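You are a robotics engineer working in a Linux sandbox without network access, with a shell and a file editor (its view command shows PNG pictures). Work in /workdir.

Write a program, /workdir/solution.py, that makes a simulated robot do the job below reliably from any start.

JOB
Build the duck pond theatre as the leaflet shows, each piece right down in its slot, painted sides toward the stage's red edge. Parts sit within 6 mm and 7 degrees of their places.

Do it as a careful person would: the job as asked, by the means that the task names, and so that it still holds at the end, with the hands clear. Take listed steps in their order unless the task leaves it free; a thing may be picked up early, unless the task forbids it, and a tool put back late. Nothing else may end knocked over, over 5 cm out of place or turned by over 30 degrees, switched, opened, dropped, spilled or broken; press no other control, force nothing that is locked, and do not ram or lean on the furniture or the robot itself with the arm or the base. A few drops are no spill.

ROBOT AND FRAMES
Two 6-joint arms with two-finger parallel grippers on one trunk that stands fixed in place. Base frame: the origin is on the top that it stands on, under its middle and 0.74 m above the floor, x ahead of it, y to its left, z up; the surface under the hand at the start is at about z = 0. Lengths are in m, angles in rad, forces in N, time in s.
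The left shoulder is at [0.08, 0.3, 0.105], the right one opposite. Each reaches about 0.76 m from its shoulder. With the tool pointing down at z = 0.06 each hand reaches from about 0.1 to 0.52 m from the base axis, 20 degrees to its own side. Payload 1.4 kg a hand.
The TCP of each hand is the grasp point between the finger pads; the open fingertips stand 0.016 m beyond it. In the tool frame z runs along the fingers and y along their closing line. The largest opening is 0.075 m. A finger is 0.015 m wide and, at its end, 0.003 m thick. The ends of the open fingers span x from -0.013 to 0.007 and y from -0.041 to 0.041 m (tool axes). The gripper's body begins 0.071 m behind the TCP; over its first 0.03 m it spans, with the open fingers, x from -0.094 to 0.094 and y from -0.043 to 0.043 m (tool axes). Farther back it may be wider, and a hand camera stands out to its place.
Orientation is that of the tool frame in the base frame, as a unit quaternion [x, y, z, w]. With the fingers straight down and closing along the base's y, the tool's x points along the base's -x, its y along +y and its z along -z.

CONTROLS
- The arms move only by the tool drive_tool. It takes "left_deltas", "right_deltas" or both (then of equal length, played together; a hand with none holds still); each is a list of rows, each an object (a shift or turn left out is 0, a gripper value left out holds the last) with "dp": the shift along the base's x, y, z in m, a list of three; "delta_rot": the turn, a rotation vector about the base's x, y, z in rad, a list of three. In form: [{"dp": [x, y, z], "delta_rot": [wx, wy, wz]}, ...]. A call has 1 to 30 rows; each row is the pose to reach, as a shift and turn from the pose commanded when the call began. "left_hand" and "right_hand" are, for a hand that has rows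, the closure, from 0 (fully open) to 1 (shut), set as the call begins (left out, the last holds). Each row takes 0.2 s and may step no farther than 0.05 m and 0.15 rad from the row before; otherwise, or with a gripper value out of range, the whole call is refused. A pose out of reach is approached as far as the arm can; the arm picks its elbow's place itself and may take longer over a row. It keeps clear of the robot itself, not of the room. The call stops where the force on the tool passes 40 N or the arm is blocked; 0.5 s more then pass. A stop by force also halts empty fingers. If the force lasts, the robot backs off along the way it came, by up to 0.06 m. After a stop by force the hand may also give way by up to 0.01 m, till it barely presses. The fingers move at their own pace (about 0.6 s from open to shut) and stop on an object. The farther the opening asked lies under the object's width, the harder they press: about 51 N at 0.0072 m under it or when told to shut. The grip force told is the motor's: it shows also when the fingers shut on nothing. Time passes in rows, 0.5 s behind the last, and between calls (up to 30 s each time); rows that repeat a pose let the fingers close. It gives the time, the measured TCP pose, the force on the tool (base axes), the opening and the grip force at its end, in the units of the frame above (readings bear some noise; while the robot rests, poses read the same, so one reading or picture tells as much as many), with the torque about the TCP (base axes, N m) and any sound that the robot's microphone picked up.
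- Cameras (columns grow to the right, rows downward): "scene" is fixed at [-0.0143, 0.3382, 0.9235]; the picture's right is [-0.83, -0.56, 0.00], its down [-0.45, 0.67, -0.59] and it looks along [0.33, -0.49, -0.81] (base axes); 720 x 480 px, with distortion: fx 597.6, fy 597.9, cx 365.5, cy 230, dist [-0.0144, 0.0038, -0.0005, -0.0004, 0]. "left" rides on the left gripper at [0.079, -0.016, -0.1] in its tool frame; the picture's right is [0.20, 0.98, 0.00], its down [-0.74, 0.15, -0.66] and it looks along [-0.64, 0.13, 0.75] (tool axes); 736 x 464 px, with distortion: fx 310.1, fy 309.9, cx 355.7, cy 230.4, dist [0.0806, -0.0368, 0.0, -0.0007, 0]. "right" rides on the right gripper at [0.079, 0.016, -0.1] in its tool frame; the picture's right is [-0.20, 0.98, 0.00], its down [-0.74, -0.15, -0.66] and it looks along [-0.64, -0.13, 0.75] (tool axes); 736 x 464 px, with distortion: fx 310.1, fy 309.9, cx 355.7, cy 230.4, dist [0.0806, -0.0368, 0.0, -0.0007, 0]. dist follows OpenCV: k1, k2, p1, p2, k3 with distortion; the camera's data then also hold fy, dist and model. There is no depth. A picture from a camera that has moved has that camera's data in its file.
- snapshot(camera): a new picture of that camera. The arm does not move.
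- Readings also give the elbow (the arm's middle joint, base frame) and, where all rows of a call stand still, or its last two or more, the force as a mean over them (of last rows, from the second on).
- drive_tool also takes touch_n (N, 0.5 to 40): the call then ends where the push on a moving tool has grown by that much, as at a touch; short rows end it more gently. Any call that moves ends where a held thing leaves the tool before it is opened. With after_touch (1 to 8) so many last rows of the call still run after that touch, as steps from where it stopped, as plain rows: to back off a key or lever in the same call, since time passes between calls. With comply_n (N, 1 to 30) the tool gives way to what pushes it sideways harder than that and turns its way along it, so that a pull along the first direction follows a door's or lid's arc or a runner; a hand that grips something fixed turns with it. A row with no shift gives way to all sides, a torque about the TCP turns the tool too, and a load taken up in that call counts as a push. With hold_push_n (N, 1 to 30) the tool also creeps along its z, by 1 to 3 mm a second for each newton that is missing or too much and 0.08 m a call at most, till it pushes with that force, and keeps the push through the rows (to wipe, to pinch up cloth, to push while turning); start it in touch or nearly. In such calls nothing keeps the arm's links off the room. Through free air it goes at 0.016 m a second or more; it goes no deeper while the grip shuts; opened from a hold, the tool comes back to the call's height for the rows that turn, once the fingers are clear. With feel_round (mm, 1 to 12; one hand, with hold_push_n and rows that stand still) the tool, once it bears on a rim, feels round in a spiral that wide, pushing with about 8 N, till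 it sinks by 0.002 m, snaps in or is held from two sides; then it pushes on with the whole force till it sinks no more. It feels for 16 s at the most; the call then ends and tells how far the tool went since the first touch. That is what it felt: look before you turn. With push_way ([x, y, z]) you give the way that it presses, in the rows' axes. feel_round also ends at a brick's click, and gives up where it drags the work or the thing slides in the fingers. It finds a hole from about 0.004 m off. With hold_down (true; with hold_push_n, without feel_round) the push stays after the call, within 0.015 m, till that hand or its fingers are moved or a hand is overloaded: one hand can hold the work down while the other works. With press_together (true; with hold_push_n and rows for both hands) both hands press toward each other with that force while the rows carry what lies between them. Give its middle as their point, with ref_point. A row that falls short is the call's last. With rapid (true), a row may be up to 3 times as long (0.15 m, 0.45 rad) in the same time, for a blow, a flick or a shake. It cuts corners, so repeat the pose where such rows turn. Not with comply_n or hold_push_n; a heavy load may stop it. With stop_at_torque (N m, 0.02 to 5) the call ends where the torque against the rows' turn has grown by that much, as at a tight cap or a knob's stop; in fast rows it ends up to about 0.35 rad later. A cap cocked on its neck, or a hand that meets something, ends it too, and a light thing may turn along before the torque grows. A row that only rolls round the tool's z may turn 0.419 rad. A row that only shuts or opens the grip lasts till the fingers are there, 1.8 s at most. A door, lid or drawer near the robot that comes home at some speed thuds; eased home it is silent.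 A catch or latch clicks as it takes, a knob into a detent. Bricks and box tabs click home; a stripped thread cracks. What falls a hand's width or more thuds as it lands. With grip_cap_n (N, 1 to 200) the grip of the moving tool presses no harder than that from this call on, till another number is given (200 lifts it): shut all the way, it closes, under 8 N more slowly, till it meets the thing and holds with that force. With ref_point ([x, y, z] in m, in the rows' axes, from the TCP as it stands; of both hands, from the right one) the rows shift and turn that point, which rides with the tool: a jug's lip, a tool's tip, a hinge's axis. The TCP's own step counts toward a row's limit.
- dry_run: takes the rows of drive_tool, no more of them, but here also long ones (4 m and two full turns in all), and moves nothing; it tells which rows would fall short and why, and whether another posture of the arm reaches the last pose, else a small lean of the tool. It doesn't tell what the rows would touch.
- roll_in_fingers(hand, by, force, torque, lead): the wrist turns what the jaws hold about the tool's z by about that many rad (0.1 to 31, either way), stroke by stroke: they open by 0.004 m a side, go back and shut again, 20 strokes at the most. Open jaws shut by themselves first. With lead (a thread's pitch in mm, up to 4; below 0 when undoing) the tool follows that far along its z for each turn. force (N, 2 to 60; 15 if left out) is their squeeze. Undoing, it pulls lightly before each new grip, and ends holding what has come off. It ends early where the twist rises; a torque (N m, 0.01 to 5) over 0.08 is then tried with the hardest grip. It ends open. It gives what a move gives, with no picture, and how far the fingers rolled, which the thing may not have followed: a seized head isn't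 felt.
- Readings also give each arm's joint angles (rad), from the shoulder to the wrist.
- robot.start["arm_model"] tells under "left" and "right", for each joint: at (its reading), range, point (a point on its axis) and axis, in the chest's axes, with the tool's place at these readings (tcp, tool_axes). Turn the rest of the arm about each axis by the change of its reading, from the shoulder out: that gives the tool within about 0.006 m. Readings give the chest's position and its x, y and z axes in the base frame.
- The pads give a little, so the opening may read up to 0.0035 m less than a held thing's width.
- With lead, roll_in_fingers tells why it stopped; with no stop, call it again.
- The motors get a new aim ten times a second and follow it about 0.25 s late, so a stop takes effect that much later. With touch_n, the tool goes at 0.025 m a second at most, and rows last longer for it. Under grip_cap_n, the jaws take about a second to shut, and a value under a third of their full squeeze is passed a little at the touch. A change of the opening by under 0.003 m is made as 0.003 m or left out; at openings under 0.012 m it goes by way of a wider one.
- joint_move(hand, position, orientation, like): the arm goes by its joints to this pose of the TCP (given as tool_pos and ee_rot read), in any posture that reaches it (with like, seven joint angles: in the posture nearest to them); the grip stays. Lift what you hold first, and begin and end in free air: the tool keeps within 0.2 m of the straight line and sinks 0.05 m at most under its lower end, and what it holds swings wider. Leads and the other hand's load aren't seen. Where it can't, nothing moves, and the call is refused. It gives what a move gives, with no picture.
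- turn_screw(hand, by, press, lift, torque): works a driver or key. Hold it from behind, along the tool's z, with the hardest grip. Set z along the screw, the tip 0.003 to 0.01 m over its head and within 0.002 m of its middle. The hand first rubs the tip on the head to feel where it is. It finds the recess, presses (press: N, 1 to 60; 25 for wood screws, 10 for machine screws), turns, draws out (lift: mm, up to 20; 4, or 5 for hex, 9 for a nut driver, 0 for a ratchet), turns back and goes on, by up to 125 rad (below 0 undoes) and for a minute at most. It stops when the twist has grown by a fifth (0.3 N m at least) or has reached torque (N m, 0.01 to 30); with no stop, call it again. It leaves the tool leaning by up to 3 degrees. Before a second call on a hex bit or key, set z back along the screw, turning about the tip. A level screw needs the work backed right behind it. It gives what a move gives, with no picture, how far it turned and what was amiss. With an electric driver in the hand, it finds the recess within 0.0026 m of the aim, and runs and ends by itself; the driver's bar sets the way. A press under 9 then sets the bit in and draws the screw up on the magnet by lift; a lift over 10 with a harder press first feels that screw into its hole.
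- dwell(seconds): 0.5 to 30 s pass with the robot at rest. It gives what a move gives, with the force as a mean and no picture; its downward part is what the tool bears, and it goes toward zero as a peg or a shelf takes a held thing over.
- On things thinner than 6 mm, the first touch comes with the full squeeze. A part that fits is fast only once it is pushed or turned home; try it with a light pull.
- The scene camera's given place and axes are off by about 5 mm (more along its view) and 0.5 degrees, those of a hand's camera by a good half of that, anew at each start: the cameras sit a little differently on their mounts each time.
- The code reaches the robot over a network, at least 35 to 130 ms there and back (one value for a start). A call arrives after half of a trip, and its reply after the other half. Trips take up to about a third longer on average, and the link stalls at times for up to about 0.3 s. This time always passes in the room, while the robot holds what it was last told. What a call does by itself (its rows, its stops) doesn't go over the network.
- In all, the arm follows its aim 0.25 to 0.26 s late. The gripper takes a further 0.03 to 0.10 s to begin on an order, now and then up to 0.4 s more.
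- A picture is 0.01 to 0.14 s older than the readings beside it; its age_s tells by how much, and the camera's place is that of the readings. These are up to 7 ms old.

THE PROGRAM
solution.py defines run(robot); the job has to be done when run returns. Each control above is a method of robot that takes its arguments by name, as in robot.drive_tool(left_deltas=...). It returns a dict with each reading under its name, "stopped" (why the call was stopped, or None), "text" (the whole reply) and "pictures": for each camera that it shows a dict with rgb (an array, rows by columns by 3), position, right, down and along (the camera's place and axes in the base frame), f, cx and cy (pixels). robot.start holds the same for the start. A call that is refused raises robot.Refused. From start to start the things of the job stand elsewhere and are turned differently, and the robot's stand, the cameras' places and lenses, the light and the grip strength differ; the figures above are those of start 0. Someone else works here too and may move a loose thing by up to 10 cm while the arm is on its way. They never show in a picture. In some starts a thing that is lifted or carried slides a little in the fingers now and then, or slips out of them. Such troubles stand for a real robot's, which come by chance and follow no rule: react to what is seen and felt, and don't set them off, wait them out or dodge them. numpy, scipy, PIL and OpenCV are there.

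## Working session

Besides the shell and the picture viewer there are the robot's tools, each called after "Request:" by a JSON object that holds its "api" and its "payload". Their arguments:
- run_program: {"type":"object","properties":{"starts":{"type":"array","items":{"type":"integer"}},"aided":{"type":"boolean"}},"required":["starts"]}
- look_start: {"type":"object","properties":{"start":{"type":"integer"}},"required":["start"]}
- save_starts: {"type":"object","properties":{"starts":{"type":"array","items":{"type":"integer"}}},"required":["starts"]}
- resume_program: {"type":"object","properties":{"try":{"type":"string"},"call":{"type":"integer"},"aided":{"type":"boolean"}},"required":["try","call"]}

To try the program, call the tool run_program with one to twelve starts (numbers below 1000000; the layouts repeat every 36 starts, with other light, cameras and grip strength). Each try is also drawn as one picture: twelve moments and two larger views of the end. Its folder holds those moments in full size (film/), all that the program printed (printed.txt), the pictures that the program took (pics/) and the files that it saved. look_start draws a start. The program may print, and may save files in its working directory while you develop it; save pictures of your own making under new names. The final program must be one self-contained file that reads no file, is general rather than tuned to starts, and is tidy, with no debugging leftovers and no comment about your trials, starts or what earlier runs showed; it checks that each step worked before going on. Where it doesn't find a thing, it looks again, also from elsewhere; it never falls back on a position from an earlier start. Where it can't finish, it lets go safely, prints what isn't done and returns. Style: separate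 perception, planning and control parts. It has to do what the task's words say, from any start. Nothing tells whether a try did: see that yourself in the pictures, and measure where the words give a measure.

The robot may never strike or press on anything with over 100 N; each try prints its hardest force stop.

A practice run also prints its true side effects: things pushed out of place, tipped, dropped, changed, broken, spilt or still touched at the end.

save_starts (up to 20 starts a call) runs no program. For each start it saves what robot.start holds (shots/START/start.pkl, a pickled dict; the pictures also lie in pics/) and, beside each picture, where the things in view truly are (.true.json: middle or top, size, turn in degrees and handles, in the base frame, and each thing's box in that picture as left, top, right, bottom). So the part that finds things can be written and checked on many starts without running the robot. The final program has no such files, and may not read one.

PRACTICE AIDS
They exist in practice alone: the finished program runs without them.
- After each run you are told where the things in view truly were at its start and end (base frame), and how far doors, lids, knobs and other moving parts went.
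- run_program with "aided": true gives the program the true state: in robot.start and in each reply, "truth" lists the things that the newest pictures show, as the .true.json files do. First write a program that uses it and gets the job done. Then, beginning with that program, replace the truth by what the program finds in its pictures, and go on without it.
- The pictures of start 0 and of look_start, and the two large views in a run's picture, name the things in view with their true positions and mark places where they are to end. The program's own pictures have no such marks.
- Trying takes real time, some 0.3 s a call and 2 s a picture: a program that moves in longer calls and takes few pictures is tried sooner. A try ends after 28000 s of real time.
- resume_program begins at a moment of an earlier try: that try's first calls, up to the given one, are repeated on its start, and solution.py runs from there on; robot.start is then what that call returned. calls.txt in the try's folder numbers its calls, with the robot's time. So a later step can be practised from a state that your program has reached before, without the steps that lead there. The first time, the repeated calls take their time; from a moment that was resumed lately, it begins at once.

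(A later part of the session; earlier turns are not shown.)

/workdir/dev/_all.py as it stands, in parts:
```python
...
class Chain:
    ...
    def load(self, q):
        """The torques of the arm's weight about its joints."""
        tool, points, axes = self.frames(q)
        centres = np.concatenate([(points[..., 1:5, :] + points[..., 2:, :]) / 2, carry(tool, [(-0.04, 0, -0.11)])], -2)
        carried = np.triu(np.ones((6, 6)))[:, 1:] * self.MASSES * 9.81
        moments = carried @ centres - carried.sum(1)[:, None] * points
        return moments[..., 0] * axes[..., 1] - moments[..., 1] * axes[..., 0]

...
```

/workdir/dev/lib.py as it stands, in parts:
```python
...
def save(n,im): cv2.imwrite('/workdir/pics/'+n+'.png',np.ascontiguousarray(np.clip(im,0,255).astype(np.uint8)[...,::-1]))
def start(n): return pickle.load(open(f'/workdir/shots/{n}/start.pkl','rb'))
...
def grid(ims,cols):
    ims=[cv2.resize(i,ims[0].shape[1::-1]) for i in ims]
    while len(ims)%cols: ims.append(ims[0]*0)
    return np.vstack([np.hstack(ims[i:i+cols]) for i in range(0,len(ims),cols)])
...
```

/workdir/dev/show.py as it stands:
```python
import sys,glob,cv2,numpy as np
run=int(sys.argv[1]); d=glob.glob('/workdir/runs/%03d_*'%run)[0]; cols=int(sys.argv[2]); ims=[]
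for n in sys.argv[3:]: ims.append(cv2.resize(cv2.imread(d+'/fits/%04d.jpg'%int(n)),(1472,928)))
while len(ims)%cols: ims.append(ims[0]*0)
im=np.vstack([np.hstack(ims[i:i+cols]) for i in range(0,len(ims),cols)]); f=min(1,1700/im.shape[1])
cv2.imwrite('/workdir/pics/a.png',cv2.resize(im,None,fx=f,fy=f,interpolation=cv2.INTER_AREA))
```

Request:
{"api": "run_program", "payload": {"starts": [0,1,2]}}

```text
start 0: the program ran to its end; ended at 102 s after 105 calls; force stops 1, the hardest at 40 N; side effects: none; picture: runs/011_start0/film.png
truly, at the start (base frame, m): sky flat middle [0.459, 0.107, 0.088], turned -90.0 degrees; hill flat middle [0.459, -0.427, 0.056], turned -90.0 degrees; apple tree middle [0.389, 0.162, 0.073], turned -90.0 degrees; cherry tree middle [0.389, 0.052, 0.073], turned -90.0 degrees; long wave strip middle [0.389, -0.427, 0.032], turned -90.0 degrees; mother duck middle [0.319, 0.161, 0.046], turned -90.0 degrees; duckling middle [0.319, 0.046, 0.034], turned -90.0 degrees; duckling middle [0.319, -0.364, 0.034], turned -90.0 degrees; short wave strip middle [0.254, 0.107, 0.026], turned -90.0 degrees; reed clump middle [0.319, -0.435, 0.046], turned -90.0 degrees; reed clump middle [0.319, -0.5, 0.046], turned -90.0 degrees; card sun middle [0.196, 0.107, 0.059], turned -90.0 degrees; curtain pillar middle [0.254, -0.382, 0.087], turned -90.0 degrees; curtain pillar middle [0.254, -0.472, 0.087], turned -90.0 degrees; star arch middle [0.439, -0.16, 0.029], turned -90.0 degrees
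truly, at the end (base frame, m): sky flat middle [0.459, 0.107, 0.088], turned -90.0 degrees; hill flat middle [0.459, -0.427, 0.056], turned -90.0 degrees; apple tree middle [0.389, 0.162, 0.073], turned -90.0 degrees; cherry tree middle [0.389, 0.052, 0.073], turned -90.0 degrees; long wave strip middle [0.389, -0.427, 0.032], turned -90.0 degrees; mother duck middle [0.319, 0.161, 0.046], turned -90.0 degrees; duckling middle [0.319, 0.046, 0.034], turned -90.0 degrees; duckling middle [0.319, -0.364, 0.034], turned -90.0 degrees; short wave strip middle [0.254, 0.107, 0.026], turned -90.0 degrees; reed clump middle [0.319, -0.435, 0.046], turned -90.0 degrees; reed clump middle [0.319, -0.5, 0.046], turned -90.0 degrees; card sun middle [0.196, 0.107, 0.059], turned -90.0 degrees; curtain pillar middle [0.254, -0.382, 0.087], turned -90.0 degrees; curtain pillar middle [0.254, -0.472, 0.087], turned -90.0 degrees; star arch middle [0.439, -0.16, 0.029], turned -90.0 degrees; cam toy leaflet middle [0.604, 0.76, 0.253], turned -90.0 degrees
 |  -6.3 -36.5 |   5.7 -255.8 |   0.2 174.5 |  -1.0 -68.0
 4.0 0.8s  -1.2 -114.3 |   0.4  68.9 |   0.4  -4.9 |  -0.4 -287.4 |  -2.5 177.0 |  -0.5 -67.4
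joint [0.3, 0, 0, 0, 0.6, 0.6]
 4.0 0.8s   1.0 -106.6 |   2.3  66.7 |  -4.3 -24.6 |   3.7 -266.9 |   0.4 193.4 |   0.5 -49.1
 1.0 0.7s  -0.7 -103.5 |  -3.5  70.2 |   7.0 -31.6 |  -6.1 -260.7 |  -1.7 199.9 |   2.9 -47.2
 1.0 0.8s   1.7 -102.7 |   2.0  68.2 |  -3.5 -28.2 |  -0.1 -260.7 |   2.5 202.2 |   7.9 -50.3
 1.0 0.8s   0.5 -100.9 |   0.0  68.1 |  -0.0 -28.1 |  -0.2 -260.5 |   0.3 206.8 |   0.5 -46.0
 1.0 0.7s  -0.3 -98.2 |   3.5  64.7 |  -5.9 -22.2 |   4.3 -264.8 |  -1.5 213.1 |   1.8 -43.0
 1.0 0.8s   0.5 -96.3 |  -2.3  67.0 |   5.2 -27.4 |  -5.2 -259.6 |   0.9 217.0 |   2.7 -40.9
-4.0 0.8s  -0.6 -105.4 |  -0.2  67.2 |   0.2 -27.6 |  -0.4 -259.2 |  -0.4 198.2 |   0.3 -60.4
-1.0 0.7s  -0.2 -107.5 |   0.2  66.9 |  -0.4 -27.2 |   0.2 -259.4 |  -0.1 193.5 |  -0.2 -65.0
-1.0 0.8s  -0.0 -109.9 |   2.1  64.8 |  -4.4 -22.8 |   4.2 -263.6 |   0.5 188.2 |   1.4 -71.2
-1.0 0.8s  -0.2 -112.1 |   3.3  61.5 |  -6.2 -16.6 |   5.1 -268.6 |  -0.2 183.6 |  -0.6 -75.5
-1.0 0.7s  -0.1 -114.4 |  -3.3  64.9 |   5.9 -22.5 |  -4.6 -264.1 |   0.0 178.8 |   0.3 -80.6
-1.0 0.8s  -0.2 -116.6 |   0.4  64.4 |  -1.1 -21.4 |   0.8 -264.8 |  -0.1 174.1 |  -0.2 -85.2
-0.3 0.8s  -0.3 -116.9 |   4.3  60.2 |  -8.2 -13.2 |   6.1 -270.9 |  -0.3 172.9 |  -0.7 -85.9
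-0.3 0.7s   0.0 -117.7 |   0.0  60.2 |   0.0 -13.2 |   0.0 -270.9 |   0.0 171.4 |   0.0 -87.4
-0.3 0.8s  -0.7 -117.7 |   0.3  59.9 |  -0.3 -12.9 |   0.2 -271.1 |  -2.3 172.3 |  -0.1 -88.7
 4.0 0.8s   1.5 -109.5 |  -0.3  60.2 |  -0.1 -12.8 |  -0.0 -271.1 |   2.6 188.8 |   0.8 -70.3
time_s: 101.5
left_tool_pos: [0.5206, 0.4084, 0.2044]
left_ee_rot: [-0.316, 0.899, -0.166, 0.252]
left_force: [-12.1, -26.1, 2.4]
left_moment: [1.65, -0.69, 1.36]
left_finger_gap: 0.0677
left_gripper_force: 0.1
left_joint angles: [-0.384, 0.538, 0.0, 0.916, 1.169, 1.223, 0.384]
left_elbow: [0.2041, 0.358, 0.3319]
right_tool_pos: [0.2293, -0.6131, 0.1166]
right_ee_rot: [0.009, 1.0, -0.002, -0.005]
right_force: [0.2, -0.1, -0.1]
right_moment: [-0.01, 0.06, 0.0]
right_finger_gap: 0.0749
right_gripper_force: 0.1
right_joint angles: [-0.969, 0.422, 0.0, 1.347, 1.375, 1.581, -0.951]
right_elbow: [0.133, -0.4048, 0.3461]
chest position: [0.0001, -0.0001, 0.1048]
chest axes: [[1.0, 0.0, 0.0001], [0.0, 1.0, 0.0002], [-0.0001, -0.0002, 1.0]]
stops so far: 1, the hardest at 40 N
calls 105 real 64 in calls 63 cpu 1

start 1: the program ran to its end; ended at 107 s after 105 calls; force stops 1, the hardest at 40 N; side effects: none; picture: runs/011_start1/film.png
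truly, at the start (base frame, m): sky flat middle [0.459, 0.107, 0.088], turned -90.0 degrees; hill flat middle [0.459, -0.427, 0.056], turned -90.0 degrees; apple tree middle [0.389, 0.162, 0.073], turned -90.0 degrees; cherry tree middle [0.389, 0.052, 0.073], turned -90.0 degrees; long wave strip middle [0.389, -0.427, 0.032], turned -90.0 degrees; mother duck middle [0.319, 0.161, 0.046], turned -90.0 degrees; duckling middle [0.319, 0.046, 0.034], turned -90.0 degrees; duckling middle [0.319, -0.364, 0.034], turned -90.0 degrees; short wave strip middle [0.254, 0.107, 0.026], turned -90.0 degrees; reed clump middle [0.319, -0.435, 0.046], turned -90.0 degrees; reed clump middle [0.319, -0.5, 0.046], turned -90.0 degrees; card sun middle [0.196, 0.107, 0.059], turned -90.0 degrees; curtain pillar middle [0.254, -0.382, 0.087], turned -90.0 degrees; curtain pillar middle [0.254, -0.472, 0.087], turned -90.0 degrees; star arch middle [0.439, -0.16, 0.029], turned -90.0 degrees
truly, at the end (base frame, m): sky flat middle [0.459, 0.107, 0.088], turned -90.0 degrees; hill flat middle [0.459, -0.427, 0.056], turned -90.0 degrees; apple tree middle [0.389, 0.162, 0.073], turned -90.0 degrees; cherry tree middle [0.389, 0.052, 0.073], turned -90.0 degrees; long wave strip middle [0.389, -0.427, 0.032], turned -90.0 degrees; mother duck middle [0.319, 0.161, 0.046], turned -90.0 degrees; duckling middle [0.319, 0.046, 0.034], turned -90.0 degrees; duckling middle [0.319, -0.364, 0.034], turned -90.0 degrees; short wave strip middle [0.254, 0.107, 0.026], turned -90.0 degrees; reed clump middle [0.319, -0.435, 0.046], turned -90.0 degrees; reed clump middle [0.319, -0.5, 0.046], turned -90.0 degrees; card sun middle [0.196, 0.107, 0.059], turned -90.0 degrees; curtain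 pillar middle [0.254, -0.382, 0.087], turned -90.0 degrees; curtain pillar middle [0.254, -0.472, 0.087], turned -90.0 degrees; star arch middle [0.439, -0.16, 0.029], turned -90.0 degrees; cam toy leaflet middle [0.604, 0.76, 0.253], turned -90.0 degrees
0  66.3 |   0.0 -31.3 |   0.0 -272.3 |   0.0 190.3 |   0.0 -73.5
 4.0 0.8s   0.0 -119.4 |  -0.4  66.7 |   1.5  -0.8 |  -1.1 -303.2 |   0.0 190.3 |   0.0 -73.5
joint [0.3, 0, 0, 0, 0.6, 0.6]
 4.0 0.9s   0.7 -110.6 |  -0.2  66.5 |   0.4 -24.5 |  -0.4 -279.1 |   0.4 209.2 |   0.7 -55.0
 1.0 0.8s   0.4 -108.6 |   0.6  66.0 |  -0.5 -24.0 |  -0.2 -278.8 |   0.2 213.8 |   0.4 -50.6
 1.0 0.8s   0.3 -106.5 |  -0.1  66.1 |   0.3 -24.3 |  -0.4 -278.4 |   0.8 217.8 |   2.2 -48.0
 1.0 0.9s  -0.3 -103.8 |  -1.9  68.0 |   3.2 -27.5 |  -5.1 -273.4 |  -0.5 223.1 |   7.8 -51.0
 1.0 0.8s   0.0 -101.4 |   1.1  66.9 |  -1.9 -25.6 |   0.6 -273.9 |  -1.3 229.2 |   2.4 -48.6
 1.0 0.8s   1.6 -100.6 |   0.7  66.2 |  -0.8 -24.7 |  -2.3 -271.6 |   1.0 233.1 |  11.1 -54.9
-4.0 0.8s  -0.7 -109.6 |   0.9  65.3 |  -1.9 -22.8 |   1.2 -272.8 |  -0.3 214.2 |  -0.6 -73.5
-1.0 0.9s   0.0 -112.0 |   0.0  65.3 |   0.0 -22.8 |   0.0 -272.8 |   0.0 209.4 |   0.0 -78.3
-1.0 0.8s  -0.2 -114.1 |   0.2  65.0 |  -0.4 -22.4 |   0.2 -273.0 |  -0.1 204.7 |  -0.2 -82.9
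-1.0 0.8s  -0.2 -116.3 |   0.2  64.8 |  -0.4 -22.1 |   0.2 -273.3 |  -0.1 200.0 |  -0.2 -87.5
-1.0 0.8s  -0.1 -118.6 |  -1.2  66.0 |   1.5 -23.6 |  -0.4 -272.8 |   0.5 194.7 |   1.7 -94.1
-1.0 0.8s  -0.1 -120.9 |   6.2  59.8 | -11.7 -11.8 |  10.4 -283.3 |  -0.7 190.6 |  -3.5 -95.3
-0.3 0.9s  -0.1 -121.5 |   2.3  57.5 |  -4.3  -7.5 |   4.0 -287.3 |  -0.1 189.3 |  -0.5 -96.3
-0.3 0.8s  -1.0 -121.2 |  -1.8  59.3 |   2.9 -10.4 |  -2.7 -284.7 |  -1.0 188.8 |  -2.4 -95.3
-0.3 0.8s   0.0 -122.0 |   0.0  59.3 |   0.0 -10.4 |   0.0 -284.7 |   0.0 187.4 |   0.0 -96.8
 4.0 0.8s   0.7 -113.0 |  -0.7  60.0 |   1.2 -11.6 |  -0.7 -284.0 |   0.3 206.3 |   0.6 -78.2
time_s: 107.4
left_tool_pos: [0.5192, 0.403, 0.205]
left_ee_rot: [-0.317, 0.899, -0.176, 0.245]
left_force: [-11.6, -26.1, 3.8]
left_moment: [1.61, -0.66, 1.49]
left_finger_gap: 0.0708
left_gripper_force: 0.0
left_joint angles: [-0.38, 0.541, 0.0, 0.909, 1.185, 1.21, 0.394]
left_elbow: [0.2049, 0.3578, 0.3308]
right_tool_pos: [0.2292, -0.6127, 0.1176]
right_ee_rot: [0.01, 1.0, -0.002, -0.005]
right_force: [-0.3, -0.7, -0.5]
right_moment: [-0.02, 0.05, 0.02]
right_finger_gap: 0.075
right_gripper_force: 0.1
right_joint angles: [-0.97, 0.419, 0.0, 1.347, 1.375, 1.58, -0.949]
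right_elbow: [0.1321, -0.405, 0.3461]
chest position: [0.0, 0.0001, 0.1048]
chest axes: [[1.0, 0.0, 0.0001], [0.0, 1.0, 0.0002], [-0.0001, -0.0002, 1.0]]
stops so far: 1, the hardest at 40 N
calls 105 real 67 in calls 67 cpu 1

start 2: the program ran to its end; ended at 43 s after 37 calls; force stops 1, the hardest at 40 N; side effects: none; picture: runs/011_start2/film.png
truly, at the start (base frame, m): sky flat middle [0.459, 0.107, 0.088], turned -90.0 degrees; hill flat middle [0.459, -0.427, 0.056], turned -90.0 degrees; apple tree middle [0.389, 0.162, 0.073], turned -90.0 degrees; cherry tree middle [0.389, 0.052, 0.073], turned -90.0 degrees; long wave strip middle [0.389, -0.427, 0.032], turned -90.0 degrees; mother duck middle [0.319, 0.161, 0.046], turned -90.0 degrees; duckling middle [0.319, 0.046, 0.034], turned -90.0 degrees; duckling middle [0.319, -0.364, 0.034], turned -90.0 degrees; short wave strip middle [0.254, 0.107, 0.026], turned -90.0 degrees; reed clump middle [0.319, -0.435, 0.046], turned -90.0 degrees; reed clump middle [0.319, -0.5, 0.046], turned -90.0 degrees; card sun middle [0.196, 0.107, 0.059], turned -90.0 degrees; curtain pillar middle [0.254, -0.382, 0.087], turned -90.0 degrees; curtain pillar middle [0.254, -0.472, 0.087], turned -90.0 degrees; star arch middle [0.439, -0.16, 0.029], turned -90.0 degrees; theatre stage middle [0.277, -0.16, 0.019], turned -90.0 degrees
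truly, at the end (base frame, m): sky flat middle [0.459, 0.107, 0.088], turned -90.0 degrees; hill flat middle [0.459, -0.427, 0.056], turned -90.0 degrees; apple tree middle [0.389, 0.162, 0.073], turned -90.0 degrees; cherry tree middle [0.389, 0.052, 0.073], turned -90.0 degrees; long wave strip middle [0.389, -0.427, 0.032], turned -90.0 degrees; mother duck middle [0.319, 0.161, 0.046], turned -90.0 degrees; duckling middle [0.319, 0.046, 0.034], turned -90.0 degrees; duckling middle [0.319, -0.364, 0.034], turned -90.0 degrees; short wave strip middle [0.254, 0.107, 0.026], turned -90.0 degrees; reed clump middle [0.319, -0.435, 0.046], turned -90.0 degrees; reed clump middle [0.319, -0.5, 0.046], turned -90.0 degrees; card sun middle [0.196, 0.107, 0.059], turned -90.0 degrees; curtain pillar middle [0.254, -0.382, 0.087], turned -90.0 degrees; curtain pillar middle [0.254, -0.472, 0.087], turned -90.0 degrees; star arch middle [0.439, -0.16, 0.029], turned -90.0 degrees; cam toy leaflet middle [0.604, 0.76, 0.253], turned -90.0 degrees
6 -162.6 |   0.5 -237.9 |   0.0 -16.3 |   0.0 133.2
-0.3 1.2s   0.0 -168.7 |   0.1 124.5 |  -0.6 -164.4 |   0.5 -237.1 |   0.0 -16.3 |   0.0 133.2
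 4.0 1.2s  -0.2 -168.4 |   0.7 107.8 |  -2.3 -130.1 |   1.7 -254.8 |  -0.6 -15.7 |  -2.1 135.3
drive [0, 0, 1, -1, 0, 0]
 4.0 1.2s  -0.8 -127.9 |   3.5  57.4 |  -4.9   2.4 |  -5.7 -312.0 |  -1.6 119.1 |  21.1 -38.3
 1.0 1.2s   0.4 -128.3 |  -0.3  57.7 |   1.4   9.0 |  -6.0 -314.0 |  -2.6 121.6 |   6.5 -44.7
 1.0 1.1s   0.7 -129.0 |  -2.8  60.5 |   8.4   8.6 | -10.5 -311.4 |   0.9 120.7 |   3.9 -48.7
 1.0 1.2s   0.0 -129.0 |  -2.3  62.7 |   6.7   9.9 | -11.1 -308.3 |  -3.8 124.5 |   2.7 -51.4
 1.0 1.2s  -0.4 -128.7 |  -4.0  66.8 |  12.2   5.7 | -17.5 -298.7 |  -5.3 129.8 |   5.9 -57.2
 1.0 1.1s  -0.0 -128.6 |  -1.3  68.0 |   5.5   8.2 | -10.9 -295.8 |  -1.8 131.6 |   2.2 -59.4
-4.0 1.3s   0.1 -128.7 |  -2.3  70.3 |   3.1 -26.9 |  -0.9 -262.9 |   0.0 131.5 |   0.1 -59.5
-1.0 1.1s   0.0 -128.7 |   0.2  70.1 |  -0.7 -34.2 |   0.5 -255.4 |   0.0 131.5 |   0.0 -59.5
-1.0 1.3s   0.1 -128.9 |  -0.7  70.8 |   1.1 -43.3 |  -0.4 -247.0 |   0.1 131.5 |   0.1 -59.6
-1.0 1.1s   0.6 -129.5 |   4.7  66.1 | -10.2 -41.2 |   9.1 -248.1 |  -1.2 132.6 |   2.3 -62.0
-1.0 1.2s   0.5 -130.0 |   3.2  62.9 |  -7.0 -42.2 |   5.7 -245.8 |   2.1 130.5 |  -0.4 -61.6
-1.0 1.1s   0.1 -130.1 |   4.3  58.6 |  -8.5 -41.6 |   6.9 -244.8 |  -0.5 131.1 |  -2.9 -58.7
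-0.3 1.2s   0.0 -130.1 |   0.0  58.6 |   0.0 -44.0 |   0.0 -242.4 |   0.0 131.1 |   0.0 -58.7
-0.3 1.2s  -0.7 -129.4 |   2.6  56.0 |  -4.7 -41.7 |   4.2 -244.2 |   0.2 130.9 |   0.9 -59.6
-0.3 1.2s   0.1 -129.5 |   0.7  55.3 |  -1.5 -42.6 |   0.8 -242.6 |   0.0 130.8 |   0.1 -59.7
!! 36 drive_tool stopped in row 3 (left hand): the arm was blocked (forearm on something outside); the commanded pose is now the measured one ["left joints allow a turn about the tool's z of: [2.443, -1.745]", 'the left forearm leant on something, up to 17 N', 'stopped in row 3 (left hand): the arm was blocked (forearm on something outside); the commanded pose is now the measured one']
Traceback (most recent call last):
  File "/workdir/dev/rig.py", line 35, in run
    spy.b=b=Builder(spy); job(b,spy)
                          ~~~^^^^^^^
  File "solution.py", line 15, in job
    if mode=='drive': a.send([q]*3)
                      ~~~~~~^^^^^^^
  File "/workdir/dev/_all.py", line 1353, in send
    raise Halted(self.reply["stopped"] or "out of reach")
lib.Halted: out of reach
calls 37 real 30 in calls 30 cpu 1
```

```bash
cd /workdir; ls runs; cat runs/011_*/printed.txt | head -104; tail -qn1 runs/01[123]_*/printed.txt; stat -c '%w %y %n' runs/01[123]_*/log.pkl
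```

```text
002_start1
004_start0
005_start0
006_start0
007_start0
008_start0
009_start0
010_start0
011_start0
011_start1
011_start2
!! 3 joint_move stopped (left hand): the force on the tool passed its limit at 40 N (the readings are from after the stop); the commanded pose is now the measured one []
drive [0, -0.5, 1, -0.5, 0, 0]
 4.0 1.2s   1.8 -166.4 |   0.2  84.9 |  18.8 -103.6 |   2.3 -282.3 |   9.0 -28.9 | -16.3 131.3
 1.0 1.1s   0.5 -166.9 |  -2.2  83.1 |  10.3 -105.9 |  -4.4 -281.9 |   2.9 -31.8 |   1.6 129.7
 1.0 1.2s   0.1 -167.0 |   0.3  78.7 |  -0.1 -97.8 |  -0.2 -285.6 |   0.0 -31.8 |   0.1 129.6
 1.0 1.2s   0.1 -167.0 |  -2.7  77.4 |   9.7 -99.5 |  -5.0 -284.6 |  -0.3 -31.5 |  -2.0 131.6
 1.0 1.1s   0.5 -167.6 |  -4.2  77.6 |   9.4 -100.9 |  -7.2 -281.4 |   0.1 -31.6 |   0.7 131.0
 1.0 1.2s   0.7 -168.3 |  -3.1  76.7 |   2.7 -95.6 |   2.1 -287.5 |   2.4 -34.0 |   0.0 130.9
-4.0 1.2s  -1.8 -166.5 |   1.1  91.6 |  -0.9 -126.7 |   0.0 -271.5 |  -0.8 -33.2 |  -1.7 132.6
-1.0 1.1s   0.1 -166.5 |   0.7  94.9 |  -1.9 -132.7 |   1.2 -268.7 |   0.0 -33.3 |   0.1 132.5
-1.0 1.2s   0.1 -166.6 |  -2.1 100.9 |  -6.2 -134.5 |  -2.1 -262.6 |   1.3 -34.6 |   1.0 131.5
-1.0 1.2s  -0.1 -166.4 |   0.9 104.0 |  -2.2 -140.3 |   1.3 -259.9 |  -0.1 -34.5 |  -0.1 131.6
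-1.0 1.1s   0.6 -167.0 |   0.6 107.4 |  -8.5 -139.8 |   3.9 -259.8 |  -0.0 -34.5 |   0.8 130.8
-1.0 1.2s   0.0 -167.0 |   0.1 111.2 |  -0.6 -147.1 |   0.5 -256.3 |   0.0 -34.5 |   0.0 130.8
-0.3 1.2s  -0.1 -166.9 |   0.9 111.5 |  -2.2 -147.3 |   1.3 -256.4 |  -0.1 -34.4 |  -0.1 130.9
-0.3 1.1s  -1.4 -165.5 |  -2.1 114.8 |  -2.0 -147.7 |   0.1 -255.3 |  -3.3 -31.1 |  -1.8 132.8
-0.3 1.2s   0.9 -166.4 |  -0.9 116.9 |  -6.6 -143.5 |   1.4 -255.5 |   2.4 -33.5 |   2.8 130.0
 4.0 1.2s  -0.5 -166.0 |   0.5 100.4 |  -1.2 -110.3 |   0.7 -272.2 |  -0.2 -33.3 |  -0.4 130.4
drive [0, 0, 1, -1, 0, 0]
 4.0 1.2s  -3.8 -117.0 |   3.6  64.2 |  -8.0  13.8 |  -4.8 -318.2 | -20.2 158.3 |  33.4 -53.5
 1.0 1.2s   0.5 -117.5 |   1.5  62.6 |  -2.8  24.6 |   1.1 -327.3 |   0.2 158.0 |   0.4 -53.9
 1.0 1.1s  -0.1 -117.4 |  -2.2  64.9 |   3.8  28.9 |  -3.6 -331.6 |   0.6 157.5 |   2.1 -56.0
 1.0 1.2s  -0.6 -116.9 |  -4.6  69.5 |  10.6  26.3 | -10.4 -329.3 |  -2.8 160.2 |  -0.4 -55.7
 1.0 1.2s  -0.6 -116.2 |   1.3  68.2 |  -1.0  35.3 |  -0.2 -337.0 |  -1.6 161.9 |   1.8 -57.4
 1.0 1.1s  -0.1 -116.1 |  -7.9  76.1 |  17.2  26.1 | -17.9 -327.2 |  -0.5 162.4 |   0.2 -57.6
-4.0 1.2s   0.6 -116.6 |  -0.6  76.7 |  -0.3  -5.6 |   0.7 -295.9 |   0.3 162.1 |   0.5 -58.2
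-1.0 1.2s   0.1 -116.7 |   0.7  76.0 |  -1.5 -12.1 |   0.8 -288.7 |   0.0 162.1 |   0.1 -58.2
-1.0 1.1s   1.4 -118.1 |  -0.1  76.1 |  -0.6 -19.5 |  -0.7 -280.0 |  -0.1 162.2 |   6.3 -64.6
-1.0 1.2s  -0.5 -117.6 |   0.3  75.8 |  -0.7 -26.8 |   0.5 -272.5 |  -2.2 164.4 |   0.1 -64.6
-1.0 1.2s  -0.5 -117.2 |   5.6  70.2 | -10.8 -24.0 |   9.1 -273.6 |  -1.7 166.1 |   1.3 -65.9
-1.0 1.1s  -0.3 -116.9 |   2.3  67.9 |  -6.4 -25.6 |   6.2 -271.8 |  -0.2 166.3 |  -0.6 -65.3
-0.3 1.2s   0.1 -117.0 |  -0.3  68.2 |  -0.3 -27.7 |   0.6 -270.0 |   0.1 166.2 |   0.1 -65.4
-0.3 1.2s  -0.2 -116.8 |   0.4  67.8 |  -1.1 -29.0 |   0.8 -268.4 |  -0.1 166.3 |  -0.2 -65.2
-0.3 1.1s  -0.6 -116.2 |  -0.5  68.2 |   0.8 -32.2 |  -0.3 -265.7 |  -2.2 168.5 |  -0.0 -65.2
 4.0 1.2s  -0.3 -115.9 |   0.6  67.7 |  -0.1  -0.2 |  -0.4 -297.3 |  -0.2 168.7 |  -0.3 -64.9
drive [0.3, 0, 0, 0, 0.6, 0.6]
 4.0 1.2s   0.5 -106.5 |   0.5  64.4 |  -1.5 -18.0 |   0.9 -278.0 |   0.3 189.7 |   0.5 -46.1
 1.0 1.1s   0.4 -104.5 |  -2.4  66.8 |   4.5 -22.5 |  -4.4 -273.7 |   0.9 193.7 |   2.6 -43.9
 1.0 1.2s   2.1 -104.2 |   8.1  58.7 | -15.0  -7.5 |   8.1 -281.8 |   2.8 195.7 |  16.3 -55.4
 1.0 1.2s   0.1 -101.9 |   0.5  58.1 |  -0.8  -6.7 |   0.3 -282.1 |   0.0 200.4 |   0.1 -50.7
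 1.0 1.1s  -0.1 -99.4 |  -2.4  60.6 |   4.9 -11.6 |  -5.2 -276.9 |  -2.0 207.2 |   1.6 -47.5
 1.0 1.2s  -0.1 -96.8 |   1.9  58.7 |  -3.3  -8.3 |   1.4 -278.3 |   0.5 211.5 |   1.7 -44.4
-4.0 1.2s  -0.4 -106.0 |   0.5  58.2 |  -0.8  -7.5 |   0.4 -278.7 |  -0.2 192.5 |  -0.4 -63.2
-1.0 1.1s   0.5 -108.9 |  -0.7  58.9 |   0.6  -8.1 |  -0.1 -278.6 |   2.7 185.0 |   1.7 -69.7
-1.0 1.2s  -0.4 -110.8 |   0.5  58.4 |  -0.8  -7.3 |   0.4 -279.1 |  -0.2 180.4 |  -0.4 -74.1
-1.0 1.2s   0.0 -113.2 |   0.0  58.4 |   0.0  -7.3 |   0.0 -279.1 |   0.0 175.6 |   0.0 -78.9
-1.0 1.1s  -0.9 -114.7 |  -0.2  58.6 |  -0.1  -7.2 |   0.6 -279.6 |  -3.0 173.8 |  -2.2 -81.6
-1.0 1.2s   0.2 -117.3 |   2.9  55.8 |  -5.6  -1.7 |   4.7 -284.3 |   0.0 169.0 |  -0.1 -86.2
-0.3 1.2s  -0.7 -117.3 |  -0.2  55.9 |   1.2  -2.9 |  -0.9 -283.4 |  -2.3 169.8 |  -0.1 -87.5
-0.3 1.1s  -0.2 -117.8 |  -2.2  58.1 |   3.3  -6.2 |  -3.0 -280.3 |  -0.0 168.3 |   0.1 -89.1
-0.3 1.2s   0.0 -118.5 |   2.9  55.3 |  -5.2  -1.0 |   4.3 -284.7 |  -0.1 167.0 |  -0.3 -90.2
 4.0 1.2s   0.7 -109.7 |  -0.4  55.7 |   1.1  -2.1 |  -0.9 -283.7 |   0.4 185.8 |   0.7 -71.7
joint [0, -0.5, 1, -0.5, 0, 0]
 4.0 0.8s  -1.0 -115.6 | -13.0  52.3 |  25.7   5.7 | -19.9 -281.2 |  -0.6 171.8 |  -7.4 -78.7
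 1.0 0.8s   0.8 -116.4 |  -3.6  51.9 |   6.6   7.1 |  -5.0 -280.1 |   1.8 170.0 |  -1.3 -77.4
 1.0 0.8s  -0.4 -116.0 |  -4.2  52.2 |   9.2   5.9 |  -8.0 -276.1 |  -1.1 171.1 |  -4.2 -73.2
 1.0 0.8s  -0.1 -115.9 |  -3.4  51.6 |   6.4   7.5 |  -5.0 -275.1 |   0.0 171.1 |   0.3 -73.5
 1.0 0.7s  -0.7 -115.2 |  -1.7  49.3 |   4.0  11.5 |  -3.9 -275.2 |  -1.5 172.6 |  -4.0 -69.4
 1.0 0.8s   0.5 -115.6 |  -5.3  50.6 |   9.8   9.7 |  -8.5 -270.8 |   1.7 170.9 |  -1.3 -68.2
-4.0 0.8s   0.0 -115.6 |  -0.4  67.0 |   1.4 -23.7 |  -1.0 -253.7 |   0.0 170.9 |   0.0 -68.2
-1.0 0.8s   0.0 -115.6 |   0.0  71.0 |   0.0 -31.7 |   0.0 -249.7 |   0.0 170.9 |   0.0 -68.2
-1.0 0.7s   0.0 -115.6 |   0.0  75.0 |   0.0 -39.7 |   0.0 -245.7 |   0.0 170.9 |   0.0 -68.2
-1.0 0.8s  -0.6 -115.0 |   5.1  73.8 |  -9.6 -38.1 |   8.6 -250.3 |  -2.3 173.2 |  -0.7 -67.5
-1.0 0.8s   0.2 -115.2 |   4.5  73.3 |  -8.8 -37.4 |   8.1 -254.4 |   0.5 172.7 |   1.3 -68.8
-1.0 0.8s   0.0 -115.2 |   0.0  77.3 |   0.0 -45.4 |   0.0 -250.4 |   0.0 172.7 |   0.0 -68.8
-0.3 0.8s  -0.5 -114.7 |   3.4  75.1 |  -6.5 -41.2 |   5.9 -255.1 |  -2.1 174.8 |  -1.1 -67.7
-0.3 0.7s   0.2 -115.0 |   2.5  73.8 |  -4.6 -39.0 |   4.0 -257.9 |   0.0 174.8 |  -0.2 -67.5
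-0.3 0.8s   0.0 -115.0 |   0.0  75.0 |   0.0 -41.4 |   0.0 -256.7 |   0.0 174.8 |   0.0 -67.5
 4.0 0.8s  -0.3 -114.7 |   0.1  58.8 |  -1.1  -8.4 |   1.0 -273.7 |  -0.2 174.9 |  -0.3 -67.3
joint [0, 0, 1, -1, 0, 0]
 4.0 0.7s  -0.1 -114.8 |   0.3  70.8 |   0.3  -1.8 |  -0.6 -292.2 |  -0.1 174.8 |  -0.1 -67.4
 1.0 0.8s  -0.2 -114.6 |   0.2  70.6 |  -0.4   6.6 |   0.2 -300.4 |  -0.1 174.9 |  -0.2 -67.2
 1.0 0.8s  -0.2 -114.4 |  -0.2  70.7 |   1.1  13.5 |  -0.9 -307.6 |  -0.1 175.0 |  -0.2 -67.0
 1.0 0.8s  -0.1 -114.3 |  -8.0  78.7 |  16.0   5.5 | -14.7 -300.9 |   0.0 175.0 |   1.8 -68.8
 1.0 0.8s   0.4 -114.7 |  -0.5  79.2 |   2.6  10.9 |  -4.2 -304.7 |  -0.3 175.3 |  -1.1 -67.7
 1.0 0.7s   0.9 -115.6 |  -2.0  81.2 |   3.7  15.2 |  -3.9 -308.8 |   2.4 172.9 |   0.6 -68.3
-4.0 0.8s   0.1 -115.7 |  -0.5  81.7 |   0.4 -17.2 |   0.1 -276.9 |   0.1 172.8 |   0.1 -68.5
-1.0 0.8s   0.0 -115.7 |   0.2  81.5 |  -0.7 -24.5 |   0.5 -269.4 |   0.0 172.8 |   0.0 -68.5
-1.0 0.8s   0.2 -115.9 |  -0.0  81.6 |  -0.3 -32.2 |   0.3 -261.8 |   0.1 172.7 |   0.2 -68.7
-1.0 0.7s  -0.7 -115.3 |   2.0  79.6 |  -4.0 -36.1 |   4.2 -258.0 |  -2.3 175.0 |  -0.4 -68.2
-1.0 0.8s  -0.2 -115.1 |   4.6  75.0 | -10.5 -33.6 |   9.9 -259.9 |   0.3 174.7 |   0.9 -69.2
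-1.0 0.8s  -0.1 -115.0 |   2.7  72.4 |  -5.7 -35.9 |   5.0 -257.0 |  -0.1 174.8 |  -0.4 -68.7
-0.3 0.8s   0.2 -115.2 |  -0.0  72.4 |  -0.4 -38.0 |   0.3 -254.9 |   0.1 174.7 |   0.2 -68.9
-0.3 0.7s   0.0 -115.2 |   0.0  72.4 |   0.0 -40.4 |   0.0 -252.5 |   0.0 174.7 |   0.0 -68.9
-0.3 0.8s   0.3 -115.4 |   3.1  69.3 |  -6.3 -36.5 |   5.7 -255.8 |   0.2 174.5 |  -1.0 -68.0
 4.0 0.8s  -1.2 -114.3 |   0.4  68.9 |   0.4  -4.9 |  -0.4 -287.4 |  -2.5 177.0 |  -0.5 -67.4
joint [0.3, 0, 0, 0, 0.6, 0.6]
 4.0 0.8s   1.0 -106.6 |   2.3  66.7 |  -4.3 -24.6 |   3.7 -266.9 |   0.4 193.4 |   0.5 -49.1
 1.0 0.7s  -0.7 -103.5 |  -3.5  70.2 |   7.0 -31.6 |  -6.1 -260.7 |  -1.7 199.9 |   2.9 -47.2
 1.0 0.8s   1.7 -102.7 |   2.0  68.2 |  -3.5 -28.2 |  -0.1 -260.7 |   2.5 202.2 |   7.9 -50.3
 1.0 0.8s   0.5 -100.9 |   0.0  68.1 |  -0.0 -28.1 |  -0.2 -260.5 |   0.3 206.8 |   0.5 -46.0
 1.0 0.7s  -0.3 -98.2 |   3.5  64.7 |  -5.9 -22.2 |   4.3 -264.8 |  -1.5 213.1 |   1.8 -43.0
 1.0 0.8s   0.5 -96.3 |  -2.3  67.0 |   5.2 -27.4 |  -5.2 -259.6 |   0.9 217.0 |   2.7 -40.9
-4.0 0.8s  -0.6 -105.4 |  -0.2  67.2 |   0.2 -27.6 |  -0.4 -259.2 |  -0.4 198.2 |   0.3 -60.4
-1.0 0.7s  -0.2 -107.5 |   0.2  66.9 |  -0.4 -27.2 |   0.2 -259.4 |  -0.1 193.5 |  -0.2 -65.0
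-1.0 0.8s  -0.0 -109.9 |   2.1  64.8 |  -4.4 -22.8 |   4.2 -263.6 |   0.5 188.2 |   1.4 -71.2
-1.0 0.8s  -0.2 -112.1 |   3.3  61.5 |  -6.2 -16.6 |   5.1 -268.6 |  -0.2 183.6 |  -0.6 -75.5
-1.0 0.7s  -0.1 -114.4 |  -3.3  64.9 |   5.9 -22.5 |  -4.6 -264.1 |   0.0 178.8 |   0.3 -80.6
-1.0 0.8s  -0.2 -116.6 |   0.4  64.4 |  -1.1 -21.4 |   0.8 -264.8 |  -0.1 174.1 |  -0.2 -85.2
-0.3 0.8s  -0.3 -116.9 |   4.3  60.2 |  -8.2 -13.2 |   6.1 -270.9 |  -0.3 172.9 |  -0.7 -85.9
-0.3 0.7s   0.0 -117.7 |   0.0  60.2 |   0.0 -13.2 |   0.0 -270.9 |   0.0 171.4 |   0.0 -87.4
-0.3 0.8s  -0.7 -117.7 |   0.3  59.9 |  -0.3 -12.9 |   0.2 -271.1 |  -2.3 172.3 |  -0.1 -88.7
 4.0 0.8s   1.5 -109.5 |  -0.3  60.2 |  -0.1 -12.8 |  -0.0 -271.1 |   2.6 188.8 |   0.8 -70.3
time_s: 101.5
calls 105 real 64 in calls 63 cpu 1
calls 105 real 67 in calls 67 cpu 1
calls 37 real 30 in calls 30 cpu 1
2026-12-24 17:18:43.608099576 +0000 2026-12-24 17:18:43.612099576 +0000 runs/011_start0/log.pkl
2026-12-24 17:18:45.164099633 +0000 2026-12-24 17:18:45.164875267 +0000 runs/011_start1/log.pkl
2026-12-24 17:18:09.080098314 +0000 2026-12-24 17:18:09.081893967 +0000 runs/011_start2/log.pkl
```

View /workdir/runs/011_start0/film.png

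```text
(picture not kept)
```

```bash
cd /workdir; python - <<'E'
import json,glob,collections
c=collections.defaultdict(list)
for f in sorted(glob.glob('shots/*/pics/000_*.true.json')):
    for t in json.load(open(f))['things']:
        c[t['name']].append((f.split('/')[1],t))
for k,v in c.items(): print(k,len(v),v[0][1].get('size'),v[0][1].get('centre'),v[0][1].get('foot_top_z'))
for k,v in c.items():
    if 'leaflet' in k or 'stage' in k or 'mat' in k: print(k,sorted(set((int(n),tuple(t['centre']),t['yaw']) for n,t in v)))
E
python dev/show.py 10 2 12 17 20 24 29 32
```

```text
sky flat 102 [0.21, 0.004, 0.153] [0.459, 0.107, 0.088] [0.011, 0.164]
hill flat 102 [0.206, 0.004, 0.089] [0.459, -0.427, 0.056] [0.011, 0.1]
apple tree 102 [0.063, 0.004, 0.123] [0.389, 0.162, 0.073] [0.011, 0.134]
cherry tree 102 [0.063, 0.004, 0.123] [0.389, 0.052, 0.073] [0.011, 0.134]
long wave strip 102 [0.176, 0.004, 0.043] [0.389, -0.427, 0.032] [0.011, 0.054]
mother duck 102 [0.072, 0.004, 0.07] [0.319, 0.161, 0.046] [0.011, 0.081]
duckling 204 [0.042, 0.004, 0.046] [0.319, 0.046, 0.034] [0.011, 0.057]
short wave strip 102 [0.11, 0.004, 0.03] [0.254, 0.107, 0.026] [0.011, 0.041]
reed clump 201 [0.03, 0.004, 0.071] [0.319, -0.435, 0.046] [0.011, 0.082]
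card sun 99 [0.039, 0.011, 0.039] [0.196, 0.107, 0.059] [0.04, 0.079]
curtain pillar 204 [0.036, 0.01, 0.151] [0.254, -0.382, 0.087] [0.011, 0.162]
star arch 102 [0.256, 0.013, 0.039] [0.439, -0.16, 0.029] [0.009, 0.048]
theatre board 21 [0.76, 0.32, 0.059] [0.374, -0.11, 0.03] [0.0, 0.059]
theatre stage 30 [0.26, 0.197, 0.02] [0.327, -0.11, 0.019] [0.009, 0.029]
theatre stage [(2, (0.277, -0.16, 0.019), -90.0), (5, (0.277, -0.16, 0.019), -90.0), (7, (0.277, -0.21, 0.019), -90.0), (8, (0.327, -0.16, 0.019), -90.0), (11, (0.327, -0.11, 0.019), -90.0), (21, (0.327, -0.16, 0.019), -90.0), (23, (0.327, -0.16, 0.019), -90.0), (28, (0.277, -0.21, 0.019), -90.0), (33, (0.277, -0.16, 0.019), -90.0), (34, (0.277, -0.16, 0.019), -90.0)]
```

```bash
cd /workdir; cat > /tmp/a.py <<'E'
import sys; sys.path.insert(0,'/workdir/dev')
from rig import *
d=load(10)
ims=[]
for n in (54,171,29,32):
    v=[q for q in d['views'] if q['n']==n][0]; ims.append(v['pic']['rgb'][::-1,::-1].copy())
for n in (0,6,7,9): ims.append(start(n)['pictures']['scene']['rgb'])
ims.append(start(0)['pictures']['left']['rgb'][::-1,::-1].copy())
save('a',grid(ims,3))
E
python /tmp/a.py
```

```text
(no output)
```

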